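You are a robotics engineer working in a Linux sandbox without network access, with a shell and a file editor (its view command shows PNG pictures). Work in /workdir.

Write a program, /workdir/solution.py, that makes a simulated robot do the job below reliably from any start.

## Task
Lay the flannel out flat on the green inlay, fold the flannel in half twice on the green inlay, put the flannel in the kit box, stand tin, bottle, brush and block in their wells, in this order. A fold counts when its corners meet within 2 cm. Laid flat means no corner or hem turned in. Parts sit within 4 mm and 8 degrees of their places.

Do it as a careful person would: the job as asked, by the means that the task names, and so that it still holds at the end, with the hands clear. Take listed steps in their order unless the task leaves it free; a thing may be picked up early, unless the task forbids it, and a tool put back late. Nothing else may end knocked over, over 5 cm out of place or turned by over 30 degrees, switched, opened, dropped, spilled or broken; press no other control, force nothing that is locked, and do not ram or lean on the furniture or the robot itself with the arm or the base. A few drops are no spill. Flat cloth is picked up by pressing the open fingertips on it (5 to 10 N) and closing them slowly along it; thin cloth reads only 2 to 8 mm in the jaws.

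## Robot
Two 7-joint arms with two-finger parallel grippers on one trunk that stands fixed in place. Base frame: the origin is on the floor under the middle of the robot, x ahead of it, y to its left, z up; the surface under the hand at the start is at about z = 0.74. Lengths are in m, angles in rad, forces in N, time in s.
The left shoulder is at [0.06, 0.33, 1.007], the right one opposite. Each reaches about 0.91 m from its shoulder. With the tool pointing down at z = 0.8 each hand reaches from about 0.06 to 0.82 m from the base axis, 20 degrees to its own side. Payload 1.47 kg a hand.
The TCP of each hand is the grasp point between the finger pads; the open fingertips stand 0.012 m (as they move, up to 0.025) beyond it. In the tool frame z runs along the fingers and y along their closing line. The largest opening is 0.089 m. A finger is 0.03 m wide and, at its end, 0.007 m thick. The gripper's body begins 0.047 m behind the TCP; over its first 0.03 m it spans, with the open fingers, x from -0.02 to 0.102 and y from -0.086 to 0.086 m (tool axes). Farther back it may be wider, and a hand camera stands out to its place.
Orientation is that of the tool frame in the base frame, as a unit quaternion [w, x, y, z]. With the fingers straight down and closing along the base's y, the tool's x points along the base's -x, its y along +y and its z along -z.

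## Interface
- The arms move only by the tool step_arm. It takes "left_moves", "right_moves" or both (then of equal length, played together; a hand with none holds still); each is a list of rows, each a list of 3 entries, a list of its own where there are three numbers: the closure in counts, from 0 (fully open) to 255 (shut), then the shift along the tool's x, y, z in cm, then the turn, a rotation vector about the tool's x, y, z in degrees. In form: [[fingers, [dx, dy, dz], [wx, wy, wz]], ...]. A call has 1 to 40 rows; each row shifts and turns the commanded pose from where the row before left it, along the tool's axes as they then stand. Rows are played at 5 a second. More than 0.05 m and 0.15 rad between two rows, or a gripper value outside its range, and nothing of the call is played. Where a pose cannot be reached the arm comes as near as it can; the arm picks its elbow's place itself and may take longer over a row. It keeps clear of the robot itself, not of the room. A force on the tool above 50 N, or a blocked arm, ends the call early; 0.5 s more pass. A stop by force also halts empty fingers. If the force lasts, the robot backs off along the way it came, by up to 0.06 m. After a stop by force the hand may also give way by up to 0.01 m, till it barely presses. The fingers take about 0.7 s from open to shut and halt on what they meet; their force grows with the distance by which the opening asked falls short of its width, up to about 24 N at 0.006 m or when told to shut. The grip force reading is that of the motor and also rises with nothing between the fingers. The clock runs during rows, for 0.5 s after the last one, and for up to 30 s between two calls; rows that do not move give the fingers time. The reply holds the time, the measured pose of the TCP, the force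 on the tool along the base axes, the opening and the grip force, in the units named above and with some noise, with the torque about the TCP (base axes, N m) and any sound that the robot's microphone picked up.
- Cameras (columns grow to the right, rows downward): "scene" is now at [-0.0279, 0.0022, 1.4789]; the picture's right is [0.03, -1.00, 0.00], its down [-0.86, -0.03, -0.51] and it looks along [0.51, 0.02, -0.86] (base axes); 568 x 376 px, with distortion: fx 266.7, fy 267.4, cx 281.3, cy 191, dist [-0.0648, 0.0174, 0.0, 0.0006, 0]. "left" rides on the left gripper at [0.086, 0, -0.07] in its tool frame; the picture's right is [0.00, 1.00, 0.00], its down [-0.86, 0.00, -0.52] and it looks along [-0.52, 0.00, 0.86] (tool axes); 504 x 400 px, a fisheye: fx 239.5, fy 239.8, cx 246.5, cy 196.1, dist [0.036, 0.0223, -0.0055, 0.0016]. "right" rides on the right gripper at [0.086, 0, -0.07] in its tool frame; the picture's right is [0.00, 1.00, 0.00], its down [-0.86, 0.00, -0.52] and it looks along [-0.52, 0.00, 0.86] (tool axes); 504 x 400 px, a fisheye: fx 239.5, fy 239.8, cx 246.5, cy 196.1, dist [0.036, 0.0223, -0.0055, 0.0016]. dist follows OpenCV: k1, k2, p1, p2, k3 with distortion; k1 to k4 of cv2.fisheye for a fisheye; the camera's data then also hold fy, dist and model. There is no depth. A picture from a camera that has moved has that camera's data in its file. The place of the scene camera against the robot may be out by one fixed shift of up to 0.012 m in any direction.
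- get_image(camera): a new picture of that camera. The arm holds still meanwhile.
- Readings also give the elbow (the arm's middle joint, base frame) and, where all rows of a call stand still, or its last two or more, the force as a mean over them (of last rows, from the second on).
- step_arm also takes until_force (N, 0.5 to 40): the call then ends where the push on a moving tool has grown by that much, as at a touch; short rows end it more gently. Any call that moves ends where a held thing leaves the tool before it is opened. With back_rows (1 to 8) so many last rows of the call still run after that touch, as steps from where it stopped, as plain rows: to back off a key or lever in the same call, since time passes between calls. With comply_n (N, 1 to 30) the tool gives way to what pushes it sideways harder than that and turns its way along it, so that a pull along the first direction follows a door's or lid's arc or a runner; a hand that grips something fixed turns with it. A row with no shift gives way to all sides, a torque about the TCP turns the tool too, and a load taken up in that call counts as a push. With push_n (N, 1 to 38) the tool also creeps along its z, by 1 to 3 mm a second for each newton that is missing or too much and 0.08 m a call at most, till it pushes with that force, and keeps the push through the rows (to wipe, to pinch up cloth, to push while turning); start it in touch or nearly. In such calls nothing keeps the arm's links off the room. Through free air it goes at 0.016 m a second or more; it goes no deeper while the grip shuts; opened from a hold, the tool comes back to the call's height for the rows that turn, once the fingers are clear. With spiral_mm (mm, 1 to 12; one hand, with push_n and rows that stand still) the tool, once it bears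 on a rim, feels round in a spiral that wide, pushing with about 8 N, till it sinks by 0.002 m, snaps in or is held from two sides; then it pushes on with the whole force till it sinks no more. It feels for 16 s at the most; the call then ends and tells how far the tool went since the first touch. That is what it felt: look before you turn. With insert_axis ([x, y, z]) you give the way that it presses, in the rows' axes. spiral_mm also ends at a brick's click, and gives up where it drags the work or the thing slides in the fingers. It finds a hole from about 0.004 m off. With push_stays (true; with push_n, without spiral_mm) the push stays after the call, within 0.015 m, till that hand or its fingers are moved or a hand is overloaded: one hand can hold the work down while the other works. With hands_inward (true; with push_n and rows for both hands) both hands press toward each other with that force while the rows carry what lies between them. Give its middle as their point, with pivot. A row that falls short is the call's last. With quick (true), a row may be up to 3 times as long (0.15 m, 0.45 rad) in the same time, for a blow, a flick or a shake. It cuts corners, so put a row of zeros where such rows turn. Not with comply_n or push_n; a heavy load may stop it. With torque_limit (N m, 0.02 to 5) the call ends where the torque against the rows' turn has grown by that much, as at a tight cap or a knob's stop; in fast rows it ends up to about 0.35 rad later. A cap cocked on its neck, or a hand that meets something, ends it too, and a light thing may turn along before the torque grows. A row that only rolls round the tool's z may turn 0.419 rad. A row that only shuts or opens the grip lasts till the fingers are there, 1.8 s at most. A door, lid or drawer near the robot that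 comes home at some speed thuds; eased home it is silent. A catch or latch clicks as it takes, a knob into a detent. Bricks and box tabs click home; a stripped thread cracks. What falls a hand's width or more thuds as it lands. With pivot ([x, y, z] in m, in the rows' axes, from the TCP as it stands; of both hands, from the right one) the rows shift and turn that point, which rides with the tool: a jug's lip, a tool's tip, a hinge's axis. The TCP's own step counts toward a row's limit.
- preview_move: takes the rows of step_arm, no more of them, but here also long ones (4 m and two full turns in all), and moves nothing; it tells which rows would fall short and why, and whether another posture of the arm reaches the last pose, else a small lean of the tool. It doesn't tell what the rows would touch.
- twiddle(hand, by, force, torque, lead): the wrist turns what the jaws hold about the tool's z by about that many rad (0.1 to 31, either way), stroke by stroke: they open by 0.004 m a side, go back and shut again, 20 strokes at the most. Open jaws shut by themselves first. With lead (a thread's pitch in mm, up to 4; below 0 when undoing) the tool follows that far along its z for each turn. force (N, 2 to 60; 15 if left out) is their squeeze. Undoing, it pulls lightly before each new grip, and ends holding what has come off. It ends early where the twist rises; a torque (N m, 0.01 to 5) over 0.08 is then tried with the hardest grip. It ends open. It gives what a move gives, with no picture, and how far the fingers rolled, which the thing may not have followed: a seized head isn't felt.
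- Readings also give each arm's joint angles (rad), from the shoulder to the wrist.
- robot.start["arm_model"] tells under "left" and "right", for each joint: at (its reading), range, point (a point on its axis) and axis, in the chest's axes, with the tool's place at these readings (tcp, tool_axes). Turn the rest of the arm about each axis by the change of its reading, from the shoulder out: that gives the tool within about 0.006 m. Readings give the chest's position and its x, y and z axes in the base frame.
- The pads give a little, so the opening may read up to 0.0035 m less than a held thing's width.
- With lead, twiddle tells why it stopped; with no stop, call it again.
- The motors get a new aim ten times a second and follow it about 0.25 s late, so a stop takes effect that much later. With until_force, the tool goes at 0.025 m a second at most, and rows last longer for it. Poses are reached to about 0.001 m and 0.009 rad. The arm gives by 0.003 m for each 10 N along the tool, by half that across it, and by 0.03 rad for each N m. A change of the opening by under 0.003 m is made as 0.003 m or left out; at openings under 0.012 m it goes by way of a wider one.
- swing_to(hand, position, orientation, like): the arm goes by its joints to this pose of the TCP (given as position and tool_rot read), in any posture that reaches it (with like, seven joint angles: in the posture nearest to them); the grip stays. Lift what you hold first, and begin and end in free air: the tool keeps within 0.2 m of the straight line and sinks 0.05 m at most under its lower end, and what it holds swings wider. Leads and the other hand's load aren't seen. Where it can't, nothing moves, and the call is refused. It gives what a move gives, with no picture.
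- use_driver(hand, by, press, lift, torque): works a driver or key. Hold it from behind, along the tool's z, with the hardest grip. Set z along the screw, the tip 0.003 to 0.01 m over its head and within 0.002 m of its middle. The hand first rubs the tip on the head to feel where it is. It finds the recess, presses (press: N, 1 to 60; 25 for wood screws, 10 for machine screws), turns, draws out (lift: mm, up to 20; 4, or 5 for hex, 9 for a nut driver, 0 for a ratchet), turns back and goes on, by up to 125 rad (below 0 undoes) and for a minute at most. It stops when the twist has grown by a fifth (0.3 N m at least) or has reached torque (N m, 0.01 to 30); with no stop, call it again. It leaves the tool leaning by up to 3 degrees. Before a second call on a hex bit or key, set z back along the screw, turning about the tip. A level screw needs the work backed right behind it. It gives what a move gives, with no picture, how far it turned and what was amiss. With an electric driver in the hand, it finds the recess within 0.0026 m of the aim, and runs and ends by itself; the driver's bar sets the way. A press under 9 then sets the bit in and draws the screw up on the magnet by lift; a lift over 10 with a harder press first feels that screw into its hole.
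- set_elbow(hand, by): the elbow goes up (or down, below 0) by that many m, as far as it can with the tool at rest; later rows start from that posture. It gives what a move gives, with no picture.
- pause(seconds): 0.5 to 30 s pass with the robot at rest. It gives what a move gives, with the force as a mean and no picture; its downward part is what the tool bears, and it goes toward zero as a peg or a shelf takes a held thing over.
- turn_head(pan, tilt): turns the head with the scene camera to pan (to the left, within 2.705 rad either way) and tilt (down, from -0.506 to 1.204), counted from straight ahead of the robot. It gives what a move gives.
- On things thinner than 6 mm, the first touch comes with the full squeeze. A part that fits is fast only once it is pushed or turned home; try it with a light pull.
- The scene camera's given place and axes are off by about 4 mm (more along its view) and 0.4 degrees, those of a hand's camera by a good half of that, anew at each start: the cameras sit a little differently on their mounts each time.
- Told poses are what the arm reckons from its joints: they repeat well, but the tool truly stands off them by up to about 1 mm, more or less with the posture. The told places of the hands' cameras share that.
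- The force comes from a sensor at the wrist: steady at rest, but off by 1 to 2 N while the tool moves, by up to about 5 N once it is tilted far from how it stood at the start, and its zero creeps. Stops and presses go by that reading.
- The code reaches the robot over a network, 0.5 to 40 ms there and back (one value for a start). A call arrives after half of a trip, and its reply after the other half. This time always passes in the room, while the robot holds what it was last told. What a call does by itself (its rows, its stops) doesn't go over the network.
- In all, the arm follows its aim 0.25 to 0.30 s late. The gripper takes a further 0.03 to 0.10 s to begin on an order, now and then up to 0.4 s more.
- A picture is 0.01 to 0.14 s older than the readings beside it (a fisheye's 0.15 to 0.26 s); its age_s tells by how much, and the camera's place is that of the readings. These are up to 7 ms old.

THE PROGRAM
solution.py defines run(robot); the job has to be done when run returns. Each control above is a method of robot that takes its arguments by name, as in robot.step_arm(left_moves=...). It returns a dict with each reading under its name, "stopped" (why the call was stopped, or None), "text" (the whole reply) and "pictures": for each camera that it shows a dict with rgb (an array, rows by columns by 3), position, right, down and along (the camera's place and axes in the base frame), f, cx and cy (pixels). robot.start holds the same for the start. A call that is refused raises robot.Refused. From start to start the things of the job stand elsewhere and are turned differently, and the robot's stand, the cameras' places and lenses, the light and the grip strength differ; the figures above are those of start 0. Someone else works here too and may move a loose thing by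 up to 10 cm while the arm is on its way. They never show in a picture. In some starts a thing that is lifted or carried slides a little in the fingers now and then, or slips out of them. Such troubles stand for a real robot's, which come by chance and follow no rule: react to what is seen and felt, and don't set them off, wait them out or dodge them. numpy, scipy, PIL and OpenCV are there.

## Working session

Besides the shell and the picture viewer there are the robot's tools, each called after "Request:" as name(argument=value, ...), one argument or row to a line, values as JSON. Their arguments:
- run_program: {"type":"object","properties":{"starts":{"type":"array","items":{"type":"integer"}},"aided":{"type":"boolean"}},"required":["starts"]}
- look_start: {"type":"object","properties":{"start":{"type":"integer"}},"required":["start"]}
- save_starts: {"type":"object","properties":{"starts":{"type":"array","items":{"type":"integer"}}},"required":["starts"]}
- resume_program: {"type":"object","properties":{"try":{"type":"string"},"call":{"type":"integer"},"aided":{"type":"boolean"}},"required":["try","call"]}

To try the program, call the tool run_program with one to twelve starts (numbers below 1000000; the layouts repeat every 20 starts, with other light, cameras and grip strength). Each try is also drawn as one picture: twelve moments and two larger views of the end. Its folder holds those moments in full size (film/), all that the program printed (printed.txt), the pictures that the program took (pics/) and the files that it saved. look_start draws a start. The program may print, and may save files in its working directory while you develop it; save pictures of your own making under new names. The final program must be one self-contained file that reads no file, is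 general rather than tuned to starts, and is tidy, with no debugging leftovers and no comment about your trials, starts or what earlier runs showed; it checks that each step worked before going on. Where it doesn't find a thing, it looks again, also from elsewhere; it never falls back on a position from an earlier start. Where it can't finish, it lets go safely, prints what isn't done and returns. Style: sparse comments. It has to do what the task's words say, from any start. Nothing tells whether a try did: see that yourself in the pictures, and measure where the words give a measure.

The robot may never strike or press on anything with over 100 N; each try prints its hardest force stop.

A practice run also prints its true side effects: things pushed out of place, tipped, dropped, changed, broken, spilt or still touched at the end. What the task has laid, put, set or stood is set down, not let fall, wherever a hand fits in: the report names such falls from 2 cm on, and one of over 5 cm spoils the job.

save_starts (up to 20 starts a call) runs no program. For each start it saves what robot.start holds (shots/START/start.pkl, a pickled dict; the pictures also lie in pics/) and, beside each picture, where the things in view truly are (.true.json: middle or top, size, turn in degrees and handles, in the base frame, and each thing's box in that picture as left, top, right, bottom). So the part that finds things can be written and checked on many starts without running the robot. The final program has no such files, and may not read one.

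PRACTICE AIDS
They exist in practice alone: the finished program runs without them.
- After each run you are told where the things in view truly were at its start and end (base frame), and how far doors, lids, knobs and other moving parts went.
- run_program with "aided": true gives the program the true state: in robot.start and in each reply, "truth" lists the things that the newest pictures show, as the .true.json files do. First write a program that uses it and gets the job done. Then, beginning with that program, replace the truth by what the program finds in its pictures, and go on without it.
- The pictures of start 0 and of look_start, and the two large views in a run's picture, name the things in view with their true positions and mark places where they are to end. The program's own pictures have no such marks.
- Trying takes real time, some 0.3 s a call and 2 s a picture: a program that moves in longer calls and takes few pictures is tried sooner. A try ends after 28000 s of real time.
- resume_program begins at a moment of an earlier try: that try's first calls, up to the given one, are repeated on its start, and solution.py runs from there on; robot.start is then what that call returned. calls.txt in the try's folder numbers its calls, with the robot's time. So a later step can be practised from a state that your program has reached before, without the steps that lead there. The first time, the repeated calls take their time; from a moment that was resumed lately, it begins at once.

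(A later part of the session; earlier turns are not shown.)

Request:
run_program(
  starts=[84,85,86,87,88,89,90,91,92,93,94,95],
  aided=true,
)

```text
start 84: the program ran to its end; ended at 629 s after 313 calls; force stops 0; side effects: none; picture: runs/065_start84/film.png
truly, at the start (base frame, m): flannel middle [0.395, 0.075, 0.756], its own corners [[0.509, 0.09, 0.752], [0.406, 0.073, 0.74], [0.253, 0.061, 0.741], [0.433, 0.121, 0.747]], 27% lying open; green inlay top [0.47, 0.1, 0.74], turned -90.0 degrees; kit box top [0.363, -0.247, 0.746], turned 176.0 degrees; kit box middle [0.361, -0.28, 0.755], turned 176.0 degrees; polish tin middle [0.542, -0.3, 0.76], turned -94.0 degrees; cleaner bottle middle [0.544, -0.203, 0.776], turned 0.0 degrees; round brush middle [0.667, -0.386, 0.757], turned -93.0 degrees; buffing block middle [0.65, -0.088, 0.752], turned 164.0 degrees; small goods board middle [0.59, -0.26, 0.743], turned -90.0 degrees
truly, at the end (base frame, m): flannel middle [0.538, 0.151, 0.75], its own corners [[0.476, 0.058, 0.752], [0.574, 0.312, 0.75], [0.544, 0.297, 0.755], [0.56, 0.065, 0.741]], 31% lying open; green inlay top [0.47, 0.1, 0.74], turned -90.0 degrees; kit box top [0.363, -0.247, 0.746], turned 176.0 degrees; kit box middle [0.361, -0.28, 0.755], turned 176.0 degrees; polish tin middle [0.542, -0.3, 0.76], turned -94.0 degrees; cleaner bottle middle [0.544, -0.203, 0.776], turned 0.0 degrees; round brush middle [0.667, -0.386, 0.757], turned -93.0 degrees; buffing block middle [0.65, -0.088, 0.752], turned 164.0 degrees; small goods board middle [0.59, -0.26, 0.743], turned -90.0 degrees; purple t-shirt middle [0.463, 0.68, 0.772], its own corners (two of the hem, then the upper outer ends) [[0.384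, 0.675, 0.741], [0.456, 0.684, 0.741], [0.512, 0.581, 0.741], [0.408, 0.756, 0.741]], the middle of its top edge [0.547, 0.657, 0.745], 20% lying open
Not put away: flannel, tin, bottle, brush, block (time)

start 85: the program ran to its end; ended at 574 s after 297 calls; force stops 0; side effects: none; picture: runs/065_start85/film.png
truly, at the start (base frame, m): flannel middle [0.578, -0.015, 0.757], its own corners [[0.679, 0.05, 0.741], [0.576, 0.007, 0.741], [0.438, -0.136, 0.741], [0.609, 0.041, 0.742]], 30% lying open; green inlay top [0.57, 0.05, 0.74], turned -90.0 degrees; kit box top [0.436, -0.371, 0.746], turned -89.0 degrees; kit box middle [0.469, -0.371, 0.755], turned -89.0 degrees; polish tin middle [0.704, -0.337, 0.763], turned 31.0 degrees; cleaner bottle middle [0.629, -0.423, 0.766], turned 43.0 degrees; round brush middle [0.716, -0.267, 0.773], turned 93.0 degrees; buffing block middle [0.612, -0.218, 0.752], turned -102.0 degrees; small goods board middle [0.696, -0.317, 0.743], turned -93.0 degrees
truly, at the end (base frame, m): flannel middle [0.628, 0.018, 0.749], its own corners [[0.658, 0.234, 0.749], [0.5, 0.011, 0.749], [0.655, -0.17, 0.745], [0.565, -0.027, 0.741]], 36% lying open; green inlay top [0.57, 0.05, 0.74], turned -90.0 degrees; kit box top [0.436, -0.371, 0.746], turned -89.0 degrees; kit box middle [0.469, -0.371, 0.755], turned -89.0 degrees; polish tin middle [0.704, -0.337, 0.763], turned 31.0 degrees; cleaner bottle middle [0.629, -0.423, 0.766], turned 43.0 degrees; round brush middle [0.716, -0.267, 0.773], turned 93.0 degrees; buffing block middle [0.612, -0.218, 0.752], turned -102.0 degrees; small goods board middle [0.696, -0.317, 0.743], turned -93.0 degrees; purple t-shirt middle [0.563, 0.63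, 0.772], its own corners (two of the hem, then the upper outer ends) [[0.484, 0.625, 0.741], [0.556, 0.634, 0.741], [0.612, 0.531, 0.741], [0.508, 0.706, 0.741]], the middle of its top edge [0.647, 0.607, 0.745], 20% lying open
Not put away: flannel, tin, bottle, brush, block (time)

start 86: the program ran to its end; ended at 811 s after 447 calls; force stops 0; side effects: none; picture: runs/065_start86/film.png
truly, at the start (base frame, m): flannel middle [0.563, 0.195, 0.757], its own corners [[0.664, 0.249, 0.741], [0.554, 0.229, 0.741], [0.406, 0.108, 0.741], [0.605, 0.249, 0.762]], 29% lying open; green inlay top [0.62, 0.2, 0.74], turned -90.0 degrees; kit box top [0.543, -0.209, 0.746], turned 5.0 degrees; kit box middle [0.54, -0.176, 0.755], turned 5.0 degrees; polish tin middle [0.721, -0.194, 0.763], turned -84.0 degrees; cleaner bottle middle [0.751, -0.273, 0.782], turned -163.0 degrees; round brush middle [0.74, -0.131, 0.773], turned 84.0 degrees; buffing block middle [0.731, -0.077, 0.776], turned -7.0 degrees; small goods board middle [0.717, -0.158, 0.743], turned -84.0 degrees
truly, at the end (base frame, m): flannel middle [0.542, -0.204, 0.753], its own corners [[0.456, -0.139, 0.756], [0.479, -0.126, 0.752], [0.482, -0.125, 0.756], [0.484, -0.124, 0.746]], 24% lying open; green inlay top [0.62, 0.2, 0.74], turned -90.0 degrees; kit box top [0.543, -0.209, 0.746], turned 5.0 degrees; kit box middle [0.54, -0.176, 0.755], turned 5.0 degrees; polish tin middle [0.721, -0.194, 0.763], turned -84.0 degrees; cleaner bottle middle [0.751, -0.273, 0.782], turned -163.0 degrees; round brush middle [0.74, -0.131, 0.773], turned 84.0 degrees; buffing block middle [0.731, -0.077, 0.776], turned -7.0 degrees; small goods board middle [0.717, -0.158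, 0.743], turned -84.0 degrees; purple t-shirt middle [0.613, 0.779, 0.772], its own corners (two of the hem, then the upper outer ends) [[0.534, 0.775, 0.741], [0.606, 0.783, 0.741], [0.662, 0.681, 0.741], [0.558, 0.856, 0.741]], the middle of its top edge [0.697, 0.757, 0.745], 20% lying open
Not put away: tin, bottle, brush, block (time)

start 87: the program ran to its end; ended at 557 s after 264 calls; force stops 0; side effects: none; picture: runs/065_start87/film.png
truly, at the start (base frame, m): flannel middle [0.433, 0.14, 0.756], its own corners [[0.543, 0.164, 0.741], [0.435, 0.138, 0.741], [0.283, 0.102, 0.741], [0.439, 0.207, 0.741]], 25% lying open; green inlay top [0.47, 0.15, 0.74], turned -90.0 degrees; kit box top [0.402, -0.146, 0.746], turned 175.0 degrees; kit box middle [0.4, -0.179, 0.755], turned 175.0 degrees; polish tin middle [0.594, -0.255, 0.763], turned -42.0 degrees; cleaner bottle middle [0.598, -0.379, 0.751], turned -172.0 degrees; round brush middle [0.594, -0.171, 0.773], turned -83.0 degrees; buffing block middle [0.576, -0.051, 0.752], turned 109.0 degrees; small goods board middle [0.598, -0.207, 0.743], turned -83.0 degrees
truly, at the end (base frame, m): flannel middle [0.537, 0.167, 0.748], its own corners [[0.384, 0.032, 0.751], [0.547, 0.146, 0.741], [0.579, 0.39, 0.744], [0.556, 0.143, 0.747]], 36% lying open; green inlay top [0.47, 0.15, 0.74], turned -90.0 degrees; kit box top [0.402, -0.146, 0.746], turned 175.0 degrees; kit box middle [0.4, -0.179, 0.755], turned 175.0 degrees; polish tin middle [0.594, -0.255, 0.763], turned -42.0 degrees; cleaner bottle middle [0.598, -0.379, 0.751], turned -172.0 degrees; round brush middle [0.594, -0.171, 0.773], turned -83.0 degrees; buffing block middle [0.576, -0.051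, 0.752], turned 109.0 degrees; small goods board middle [0.598, -0.207, 0.743], turned -83.0 degrees; purple t-shirt middle [0.463, 0.73, 0.772], its own corners (two of the hem, then the upper outer ends) [[0.384, 0.725, 0.741], [0.456, 0.734, 0.741], [0.512, 0.631, 0.741], [0.408, 0.806, 0.741]], the middle of its top edge [0.547, 0.707, 0.745], 20% lying open
Not put away: flannel, tin, bottle, brush, block (time)

start 88: the program ran to its end; ended at 659 s after 346 calls; force stops 0; side effects: none; picture: runs/065_start88/film.png
truly, at the start (base frame, m): flannel middle [0.505, 0.189, 0.755], its own corners [[0.61, 0.185, 0.741], [0.507, 0.177, 0.741], [0.357, 0.114, 0.741], [0.549, 0.271, 0.741]], 30% lying open; green inlay top [0.52, 0.2, 0.74], turned -90.0 degrees; kit box top [0.423, -0.146, 0.746], turned -177.0 degrees; kit box middle [0.425, -0.179, 0.755], turned -177.0 degrees; polish tin middle [0.626, -0.235, 0.763], turned 130.0 degrees; cleaner bottle middle [0.721, -0.258, 0.751], turned -88.0 degrees; round brush middle [0.633, -0.134, 0.773], turned -20.0 degrees; buffing block middle [0.63, -0.048, 0.776], turned 11.0 degrees; small goods board middle [0.644, -0.16, 0.743], turned -88.0 degrees
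truly, at the end (base frame, m): flannel middle [0.42, -0.144, 0.752], its own corners [[0.347, -0.072, 0.75], [0.348, -0.079, 0.747], [0.335, -0.083, 0.75], [0.336, -0.079, 0.751]], 23% lying open; green inlay top [0.52, 0.2, 0.74], turned -90.0 degrees; kit box top [0.428, -0.143, 0.746], turned -178.0 degrees; kit box middle [0.429, -0.176, 0.755], turned -178.0 degrees; polish tin middle [0.498, -0.271, 0.765], turned 121.0 degrees; cleaner bottle middle [0.448, -0.274, 0.784], turned -115.0 degrees; round brush middle [0.402, -0.274, 0.775], turned -34.0 degrees; buffing block middle [0.357, -0.276, 0.778], turned 2.0 degrees; small goods board middle [0.644, -0.16, 0.743], turned -88.0 degrees; purple t-shirt middle [0.513, 0.78, 0.772], its own corners (two of the hem, then the upper outer ends) [[0.434, 0.775, 0.741], [0.506, 0.784, 0.741], [0.562, 0.681, 0.741], [0.458, 0.856, 0.741]], the middle of its top edge [0.597, 0.757, 0.745], 20% lying open

start 89: the program ran to its end; ended at 909 s after 472 calls; force stops 0; side effects: none; picture: runs/065_start89/film.png
truly, at the start (base frame, m): flannel middle [0.455, 0.167, 0.756], its own corners [[0.557, 0.209, 0.741], [0.467, 0.186, 0.741], [0.318, 0.086, 0.741], [0.462, 0.243, 0.741]], 29% lying open; green inlay top [0.52, 0.2, 0.74], turned -90.0 degrees; kit box top [0.442, -0.126, 0.746], turned -167.0 degrees; kit box middle [0.449, -0.158, 0.755], turned -167.0 degrees; polish tin middle [0.657, -0.292, 0.762], turned 2.0 degrees; cleaner bottle middle [0.714, -0.059, 0.751], turned 91.0 degrees; round brush middle [0.669, -0.108, 0.773], turned -78.0 degrees; buffing block middle [0.64, -0.06, 0.776], turned -90.0 degrees; small goods board middle [0.64, -0.16, 0.743],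 turned -90.0 degrees
truly, at the end (base frame, m): flannel middle [0.432, -0.127, 0.754], its own corners [[0.349, -0.073, 0.76], [0.349, -0.074, 0.749], [0.339, -0.083, 0.747], [0.35, -0.073, 0.748]], 21% lying open; green inlay top [0.52, 0.2, 0.74], turned -90.0 degrees; kit box top [0.444, -0.125, 0.746], turned -168.0 degrees; kit box middle [0.451, -0.158, 0.755], turned -168.0 degrees; polish tin middle [0.537, -0.238, 0.765], turned -12.0 degrees; cleaner bottle middle [0.488, -0.248, 0.784], turned 145.0 degrees; round brush middle [0.444, -0.258, 0.775], turned -47.0 degrees; buffing block middle [0.398, -0.268, 0.778], turned -78.0 degrees; small goods board middle [0.64, -0.16, 0.743], turned -90.0 degrees; purple t-shirt middle [0.513, 0.78, 0.772], its own corners (two of the hem, then the upper outer ends) [[0.434, 0.775, 0.741], [0.506, 0.784, 0.741], [0.562, 0.681, 0.741], [0.458, 0.856, 0.741]], the middle of its top edge [0.597, 0.757, 0.745], 20% lying open

start 90: the program ran to its end; ended at 577 s after 256 calls; force stops 0; side effects: none; picture: runs/065_start90/film.png
truly, at the start (base frame, m): flannel middle [0.427, 0.09, 0.756], its own corners [[0.538, 0.131, 0.741], [0.437, 0.096, 0.74], [0.265, 0.012, 0.741], [0.469, 0.143, 0.741]], 29% lying open; green inlay top [0.52, 0.15, 0.74], turned -90.0 degrees; kit box top [0.39, -0.259, 0.746], turned -88.0 degrees; kit box middle [0.423, -0.258, 0.755], turned -88.0 degrees; polish tin middle [0.684, -0.258, 0.761], turned 31.0 degrees; cleaner bottle middle [0.578, -0.162, 0.767], turned -46.0 degrees; round brush middle [0.651, -0.161, 0.773], turned -169.0 degrees; buffing block middle [0.587, -0.048, 0.752], turned 43.0 degrees; small goods board middle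 [0.64, -0.21, 0.743], turned -90.0 degrees
truly, at the end (base frame, m): flannel middle [0.547, 0.264, 0.749], its own corners [[0.613, 0.099, 0.741], [0.416, 0.258, 0.741], [0.595, 0.397, 0.765], [0.611, 0.391, 0.763]], 43% lying open; green inlay top [0.52, 0.15, 0.74], turned -90.0 degrees; kit box top [0.39, -0.259, 0.746], turned -88.0 degrees; kit box middle [0.423, -0.258, 0.755], turned -88.0 degrees; polish tin middle [0.684, -0.258, 0.761], turned 31.0 degrees; cleaner bottle middle [0.578, -0.162, 0.767], turned -46.0 degrees; round brush middle [0.651, -0.161, 0.773], turned -169.0 degrees; buffing block middle [0.587, -0.048, 0.752], turned 43.0 degrees; small goods board middle [0.64, -0.21, 0.743], turned -90.0 degrees; purple t-shirt middle [0.513, 0.73, 0.772], its own corners (two of the hem, then the upper outer ends) [[0.434, 0.725, 0.741], [0.506, 0.734, 0.741], [0.562, 0.631, 0.741], [0.458, 0.806, 0.741]], the middle of its top edge [0.597, 0.707, 0.745], 20% lying open
Not put away: flannel, tin, bottle, brush, block (time)

start 91: the program ran to its end; ended at 760 s after 399 calls; force stops 0; side effects: none; picture: runs/065_start91/film.png
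truly, at the start (base frame, m): flannel middle [0.435, 0.065, 0.753], its own corners [[0.536, 0.112, 0.741], [0.43, 0.108, 0.741], [0.288, -0.005, 0.741], [0.454, 0.14, 0.741]], 31% lying open; green inlay top [0.47, 0.15, 0.74], turned -90.0 degrees; kit box top [0.402, -0.179, 0.746], turned 168.0 degrees; kit box middle [0.395, -0.212, 0.755], turned 168.0 degrees; polish tin middle [0.576, -0.28, 0.763], turned 9.0 degrees; cleaner bottle middle [0.656, -0.347, 0.751], turned -87.0 degrees; round brush middle [0.597, -0.185, 0.773], turned -55.0 degrees; buffing block middle [0.577, -0.129, 0.776], turned -87.0 degrees; small goods board middle [0.582, -0.229, 0.743], turned -87.0 degrees
truly, at the end (base frame, m): flannel middle [0.396, -0.169, 0.753], its own corners [[0.35, -0.094, 0.759], [0.349, -0.073, 0.751], [0.336, -0.074, 0.749], [0.336, -0.102, 0.752]], 25% lying open; green inlay top [0.47, 0.15, 0.74], turned -90.0 degrees; kit box top [0.41, -0.178, 0.746], turned 166.0 degrees; kit box middle [0.402, -0.21, 0.755], turned 166.0 degrees; polish tin middle [0.444, -0.319, 0.765], turned 32.0 degrees; cleaner bottle middle [0.395, -0.307, 0.784], turned 134.0 degrees; round brush middle [0.351, -0.296, 0.775], turned -131.0 degrees; buffing block middle [0.306, -0.286, 0.778], turned 76.0 degrees; small goods board middle [0.582, -0.229, 0.743], turned -87.0 degrees; purple t-shirt middle [0.463, 0.729, 0.772], its own corners (two of the hem, then the upper outer ends) [[0.384, 0.725, 0.741], [0.456, 0.733, 0.741], [0.512, 0.631, 0.741], [0.408, 0.806, 0.741]], the middle of its top edge [0.547, 0.707, 0.745], 20% lying open

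start 92: the program ran to its end; ended at 608 s after 306 calls; force stops 0; side effects: none; picture: runs/065_start92/film.png
truly, at the start (base frame, m): flannel middle [0.398, 0.149, 0.757], its own corners [[0.516, 0.167, 0.741], [0.432, 0.135, 0.741], [0.255, 0.083, 0.741], [0.426, 0.242, 0.741]], 30% lying open; green inlay top [0.47, 0.15, 0.74], turned -90.0 degrees; kit box top [0.371, -0.123, 0.746], turned 167.0 degrees; kit box middle [0.363, -0.155, 0.755], turned 167.0 degrees; polish tin middle [0.566, -0.096, 0.763], turned -178.0 degrees; cleaner bottle middle [0.658, -0.305, 0.751], turned -89.0 degrees; round brush middle [0.64, -0.157, 0.77], turned 175.0 degrees; buffing block middle [0.519, -0.16, 0.752], turned 164.0 degrees; small goods board middle [0.59, -0.21, 0.743], turned -90.0 degrees
truly, at the end (base frame, m): flannel middle [0.456, 0.202, 0.742], its own corners [[0.6, 0.372, 0.748], [0.589, 0.068, 0.756], [0.309, 0.037, 0.741], [0.294, 0.339, 0.741]], 94% lying open; green inlay top [0.47, 0.15, 0.74], turned -90.0 degrees; kit box top [0.371, -0.123, 0.746], turned 167.0 degrees; kit box middle [0.363, -0.155, 0.755], turned 167.0 degrees; polish tin middle [0.566, -0.096, 0.763], turned -178.0 degrees; cleaner bottle middle [0.658, -0.305, 0.751], turned -89.0 degrees; round brush middle [0.64, -0.157, 0.77], turned 175.0 degrees; buffing block middle [0.519, -0.16, 0.752], turned 164.0 degrees; small goods board middle [0.59, -0.21, 0.743], turned -90.0 degrees; purple t-shirt middle [0.463, 0.73, 0.772], its own corners (two of the hem, then the upper outer ends) [[0.384, 0.725, 0.741], [0.456, 0.734, 0.741], [0.512, 0.631, 0.741], [0.408, 0.806, 0.741]], the middle of its top edge [0.547, 0.707, 0.745],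 20% lying open
Not put away: flannel, tin, bottle, brush, block (time)

start 93: the program ran to its end; ended at 757 s after 417 calls; force stops 0; side effects: none; picture: runs/065_start93/film.png
truly, at the start (base frame, m): flannel middle [0.483, 0.133, 0.757], its own corners [[0.59, 0.177, 0.741], [0.493, 0.136, 0.741], [0.321, 0.068, 0.741], [0.536, 0.181, 0.743]], 28% lying open; green inlay top [0.47, 0.2, 0.74], turned -90.0 degrees; kit box top [0.413, -0.137, 0.746], turned 97.0 degrees; kit box middle [0.38, -0.141, 0.755], turned 97.0 degrees; polish tin middle [0.637, -0.204, 0.763], turned 172.0 degrees; cleaner bottle middle [0.631, -0.034, 0.782], turned -97.0 degrees; round brush middle [0.6, -0.102, 0.773], turned -19.0 degrees; buffing block middle [0.555, -0.313, 0.752], turned 156.0 degrees; small goods board middle [0.615, -0.157, 0.743], turned -97.0 degrees
truly, at the end (base frame, m): flannel middle [0.407, -0.135, 0.753], its own corners [[0.323, -0.079, 0.75], [0.326, -0.064, 0.749], [0.326, -0.07, 0.75], [0.337, -0.073, 0.748]], 24% lying open; green inlay top [0.47, 0.2, 0.74], turned -90.0 degrees; kit box top [0.412, -0.138, 0.746], turned 96.0 degrees; kit box middle [0.379, -0.141, 0.755], turned 96.0 degrees; polish tin middle [0.291, -0.216, 0.765], turned 70.0 degrees; cleaner bottle middle [0.285, -0.167, 0.784], turned -23.0 degrees; round brush middle [0.28, -0.123, 0.775], turned 69.0 degrees; buffing block middle [0.274, -0.077, 0.778], turned -174.0 degrees; small goods board middle [0.615, -0.157, 0.743], turned -97.0 degrees; purple t-shirt middle [0.463, 0.779, 0.772], its own corners (two of the hem, then the upper outer ends) [[0.384, 0.775, 0.741], [0.456, 0.783, 0.741], [0.512, 0.681, 0.741],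 [0.408, 0.856, 0.741]], the middle of its top edge [0.547, 0.757, 0.745], 20% lying open

start 94: the program ran to its end; ended at 581 s after 291 calls; force stops 0; side effects: none; picture: runs/065_start94/film.png
truly, at the start (base frame, m): flannel middle [0.492, 0.226, 0.758], its own corners [[0.626, 0.231, 0.743], [0.5, 0.221, 0.741], [0.358, 0.161, 0.741], [0.535, 0.275, 0.745]], 26% lying open; green inlay top [0.52, 0.2, 0.74], turned -90.0 degrees; kit box top [0.444, -0.111, 0.746], turned 163.0 degrees; kit box middle [0.435, -0.143, 0.755], turned 163.0 degrees; polish tin middle [0.689, -0.223, 0.761], turned 162.0 degrees; cleaner bottle middle [0.636, -0.279, 0.782], turned 87.0 degrees; round brush middle [0.693, -0.114, 0.77], turned 77.0 degrees; buffing block middle [0.616, -0.092, 0.776], turned 37.0 degrees; small goods board middle [0.646, -0.157, 0.743], turned -91.0 degrees
truly, at the end (base frame, m): flannel middle [0.478, 0.23, 0.741], its own corners [[0.316, 0.078, 0.741], [0.326, 0.392, 0.741], [0.639, 0.382, 0.741], [0.63, 0.067, 0.741]], 98% lying open; green inlay top [0.52, 0.2, 0.74], turned -90.0 degrees; kit box top [0.444, -0.111, 0.746], turned 163.0 degrees; kit box middle [0.435, -0.143, 0.755], turned 163.0 degrees; polish tin middle [0.689, -0.223, 0.761], turned 162.0 degrees; cleaner bottle middle [0.636, -0.279, 0.782], turned 87.0 degrees; round brush middle [0.693, -0.114, 0.77], turned 77.0 degrees; buffing block middle [0.616, -0.092, 0.776], turned 37.0 degrees; small goods board middle [0.646, -0.157, 0.743], turned -91.0 degrees; purple t-shirt middle [0.513, 0.78, 0.772], its own corners (two of the hem, then the upper outer ends) [[0.434, 0.775, 0.741], [0.506, 0.784, 0.741], [0.562, 0.681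, 0.741], [0.458, 0.856, 0.741]], the middle of its top edge [0.597, 0.757, 0.745], 20% lying open
Not put away: flannel, tin, bottle, brush, block (time)

start 95: the program ran to its end; ended at 555 s after 301 calls; force stops 0; side effects: none; picture: runs/065_start95/film.png
truly, at the start (base frame, m): flannel middle [0.518, 0.07, 0.756], its own corners [[0.613, 0.136, 0.741], [0.526, 0.082, 0.74], [0.368, -0.017, 0.741], [0.559, 0.12, 0.774]], 27% lying open; green inlay top [0.52, 0.1, 0.74], turned -90.0 degrees; kit box top [0.437, -0.35, 0.746], turned -10.0 degrees; kit box middle [0.443, -0.318, 0.755], turned -10.0 degrees; polish tin middle [0.642, -0.278, 0.763], turned -93.0 degrees; cleaner bottle middle [0.646, -0.398, 0.776], turned 82.0 degrees; round brush middle [0.645, -0.206, 0.773], turned -93.0 degrees; buffing block middle [0.675, -0.128, 0.776], turned -138.0 degrees; small goods board middle [0.644, -0.242, 0.743], turned -93.0 degrees
truly, at the end (base frame, m): flannel middle [0.411, -0.353, 0.754], its own corners [[0.375, -0.263, 0.754], [0.378, -0.334, 0.75], [0.35, -0.269, 0.751], [0.361, -0.272, 0.752]], 23% lying open; green inlay top [0.52, 0.1, 0.74], turned -90.0 degrees; kit box top [0.436, -0.353, 0.746], turned -10.0 degrees; kit box middle [0.442, -0.32, 0.755], turned -10.0 degrees; polish tin middle [0.395, -0.213, 0.765], turned -134.0 degrees; cleaner bottle middle [0.444, -0.222, 0.784], turned 73.0 degrees; round brush middle [0.487, -0.23, 0.775], turned -119.0 degrees; buffing block middle [0.533, -0.239, 0.778], turned 170.0 degrees; small goods board middle [0.644, -0.242, 0.743], turned -93.0 degrees; purple t-shirt middle [0.513, 0.679, 0.772], its own corners (two of the hem, then the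 upper outer ends) [[0.434, 0.675, 0.741], [0.506, 0.683, 0.741], [0.562, 0.581, 0.741], [0.458, 0.756, 0.741]], the middle of its top edge [0.597, 0.657, 0.745], 20% lying open
```

```bash
cd /workdir; cat lg.sh; ls runs | tail -15; wc -l src/*.py
```

```text
#!/bin/bash
# compact cloth log: ./lg.sh 027 [starts]
r=$1; shift
for d in $(if [ $# -gt 0 ]; then for n in "$@"; do echo runs/${r}_start$n; done; else ls -d runs/${r}_start* | sort -V; fi); do echo "== $d"
grep -E "^(variant|VIEW|DRAW|SPREAD|PINCH|GOFAIL|GONE|MOVED|ABANDON|PULL|TURN_OVER|DRAPE|LIFTED|UNPINCH|WIPE_OPEN|FLATTEN|FOLD|FOLDED|INTO_BOX|INBOX|FETCH|CRASH|END|NOTE)" $d/log.txt | sed -E 's/^SPREAD.*, (-?1)\)/s\1/; s/^PINCH [0-9]+ True/P/; s/^PULL [0-9]+ True/PL/; s/^WIPE_OPEN [0-9]+/WIPE/; s/^DRAW [0-9]+ True/D/; s/, /,/g; s/0\.00//g; s/ FR,FL,NL,NR//; s/area 0?/a/; s/sides //; s/diag //; s/blunt /b/; s/stray /s/; s/open 0?//; s/ \| / /' | tr '\n' ' ' | sed 's/VIEW/\n/g'; echo; done
062_start83
063_start47
064_start47
065_start84
065_start85
065_start86
065_start87
065_start88
065_start89
065_start90
065_start91
065_start92
065_start93
065_start94
065_start95
    78 src/00_head.py
    67 src/10_cam.py
    50 src/20_kin.py
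   245 src/30_rig.py
   223 src/40_table.py
    92 src/50_cloth.py
   110 src/60_box.py
   232 src/70_things.py
   149 src/72_scene.py
   278 src/75_stow.py
   261 src/80_pincers.py
   638 src/85_flannel.py
    32 src/90_run.py
  2455 total
```

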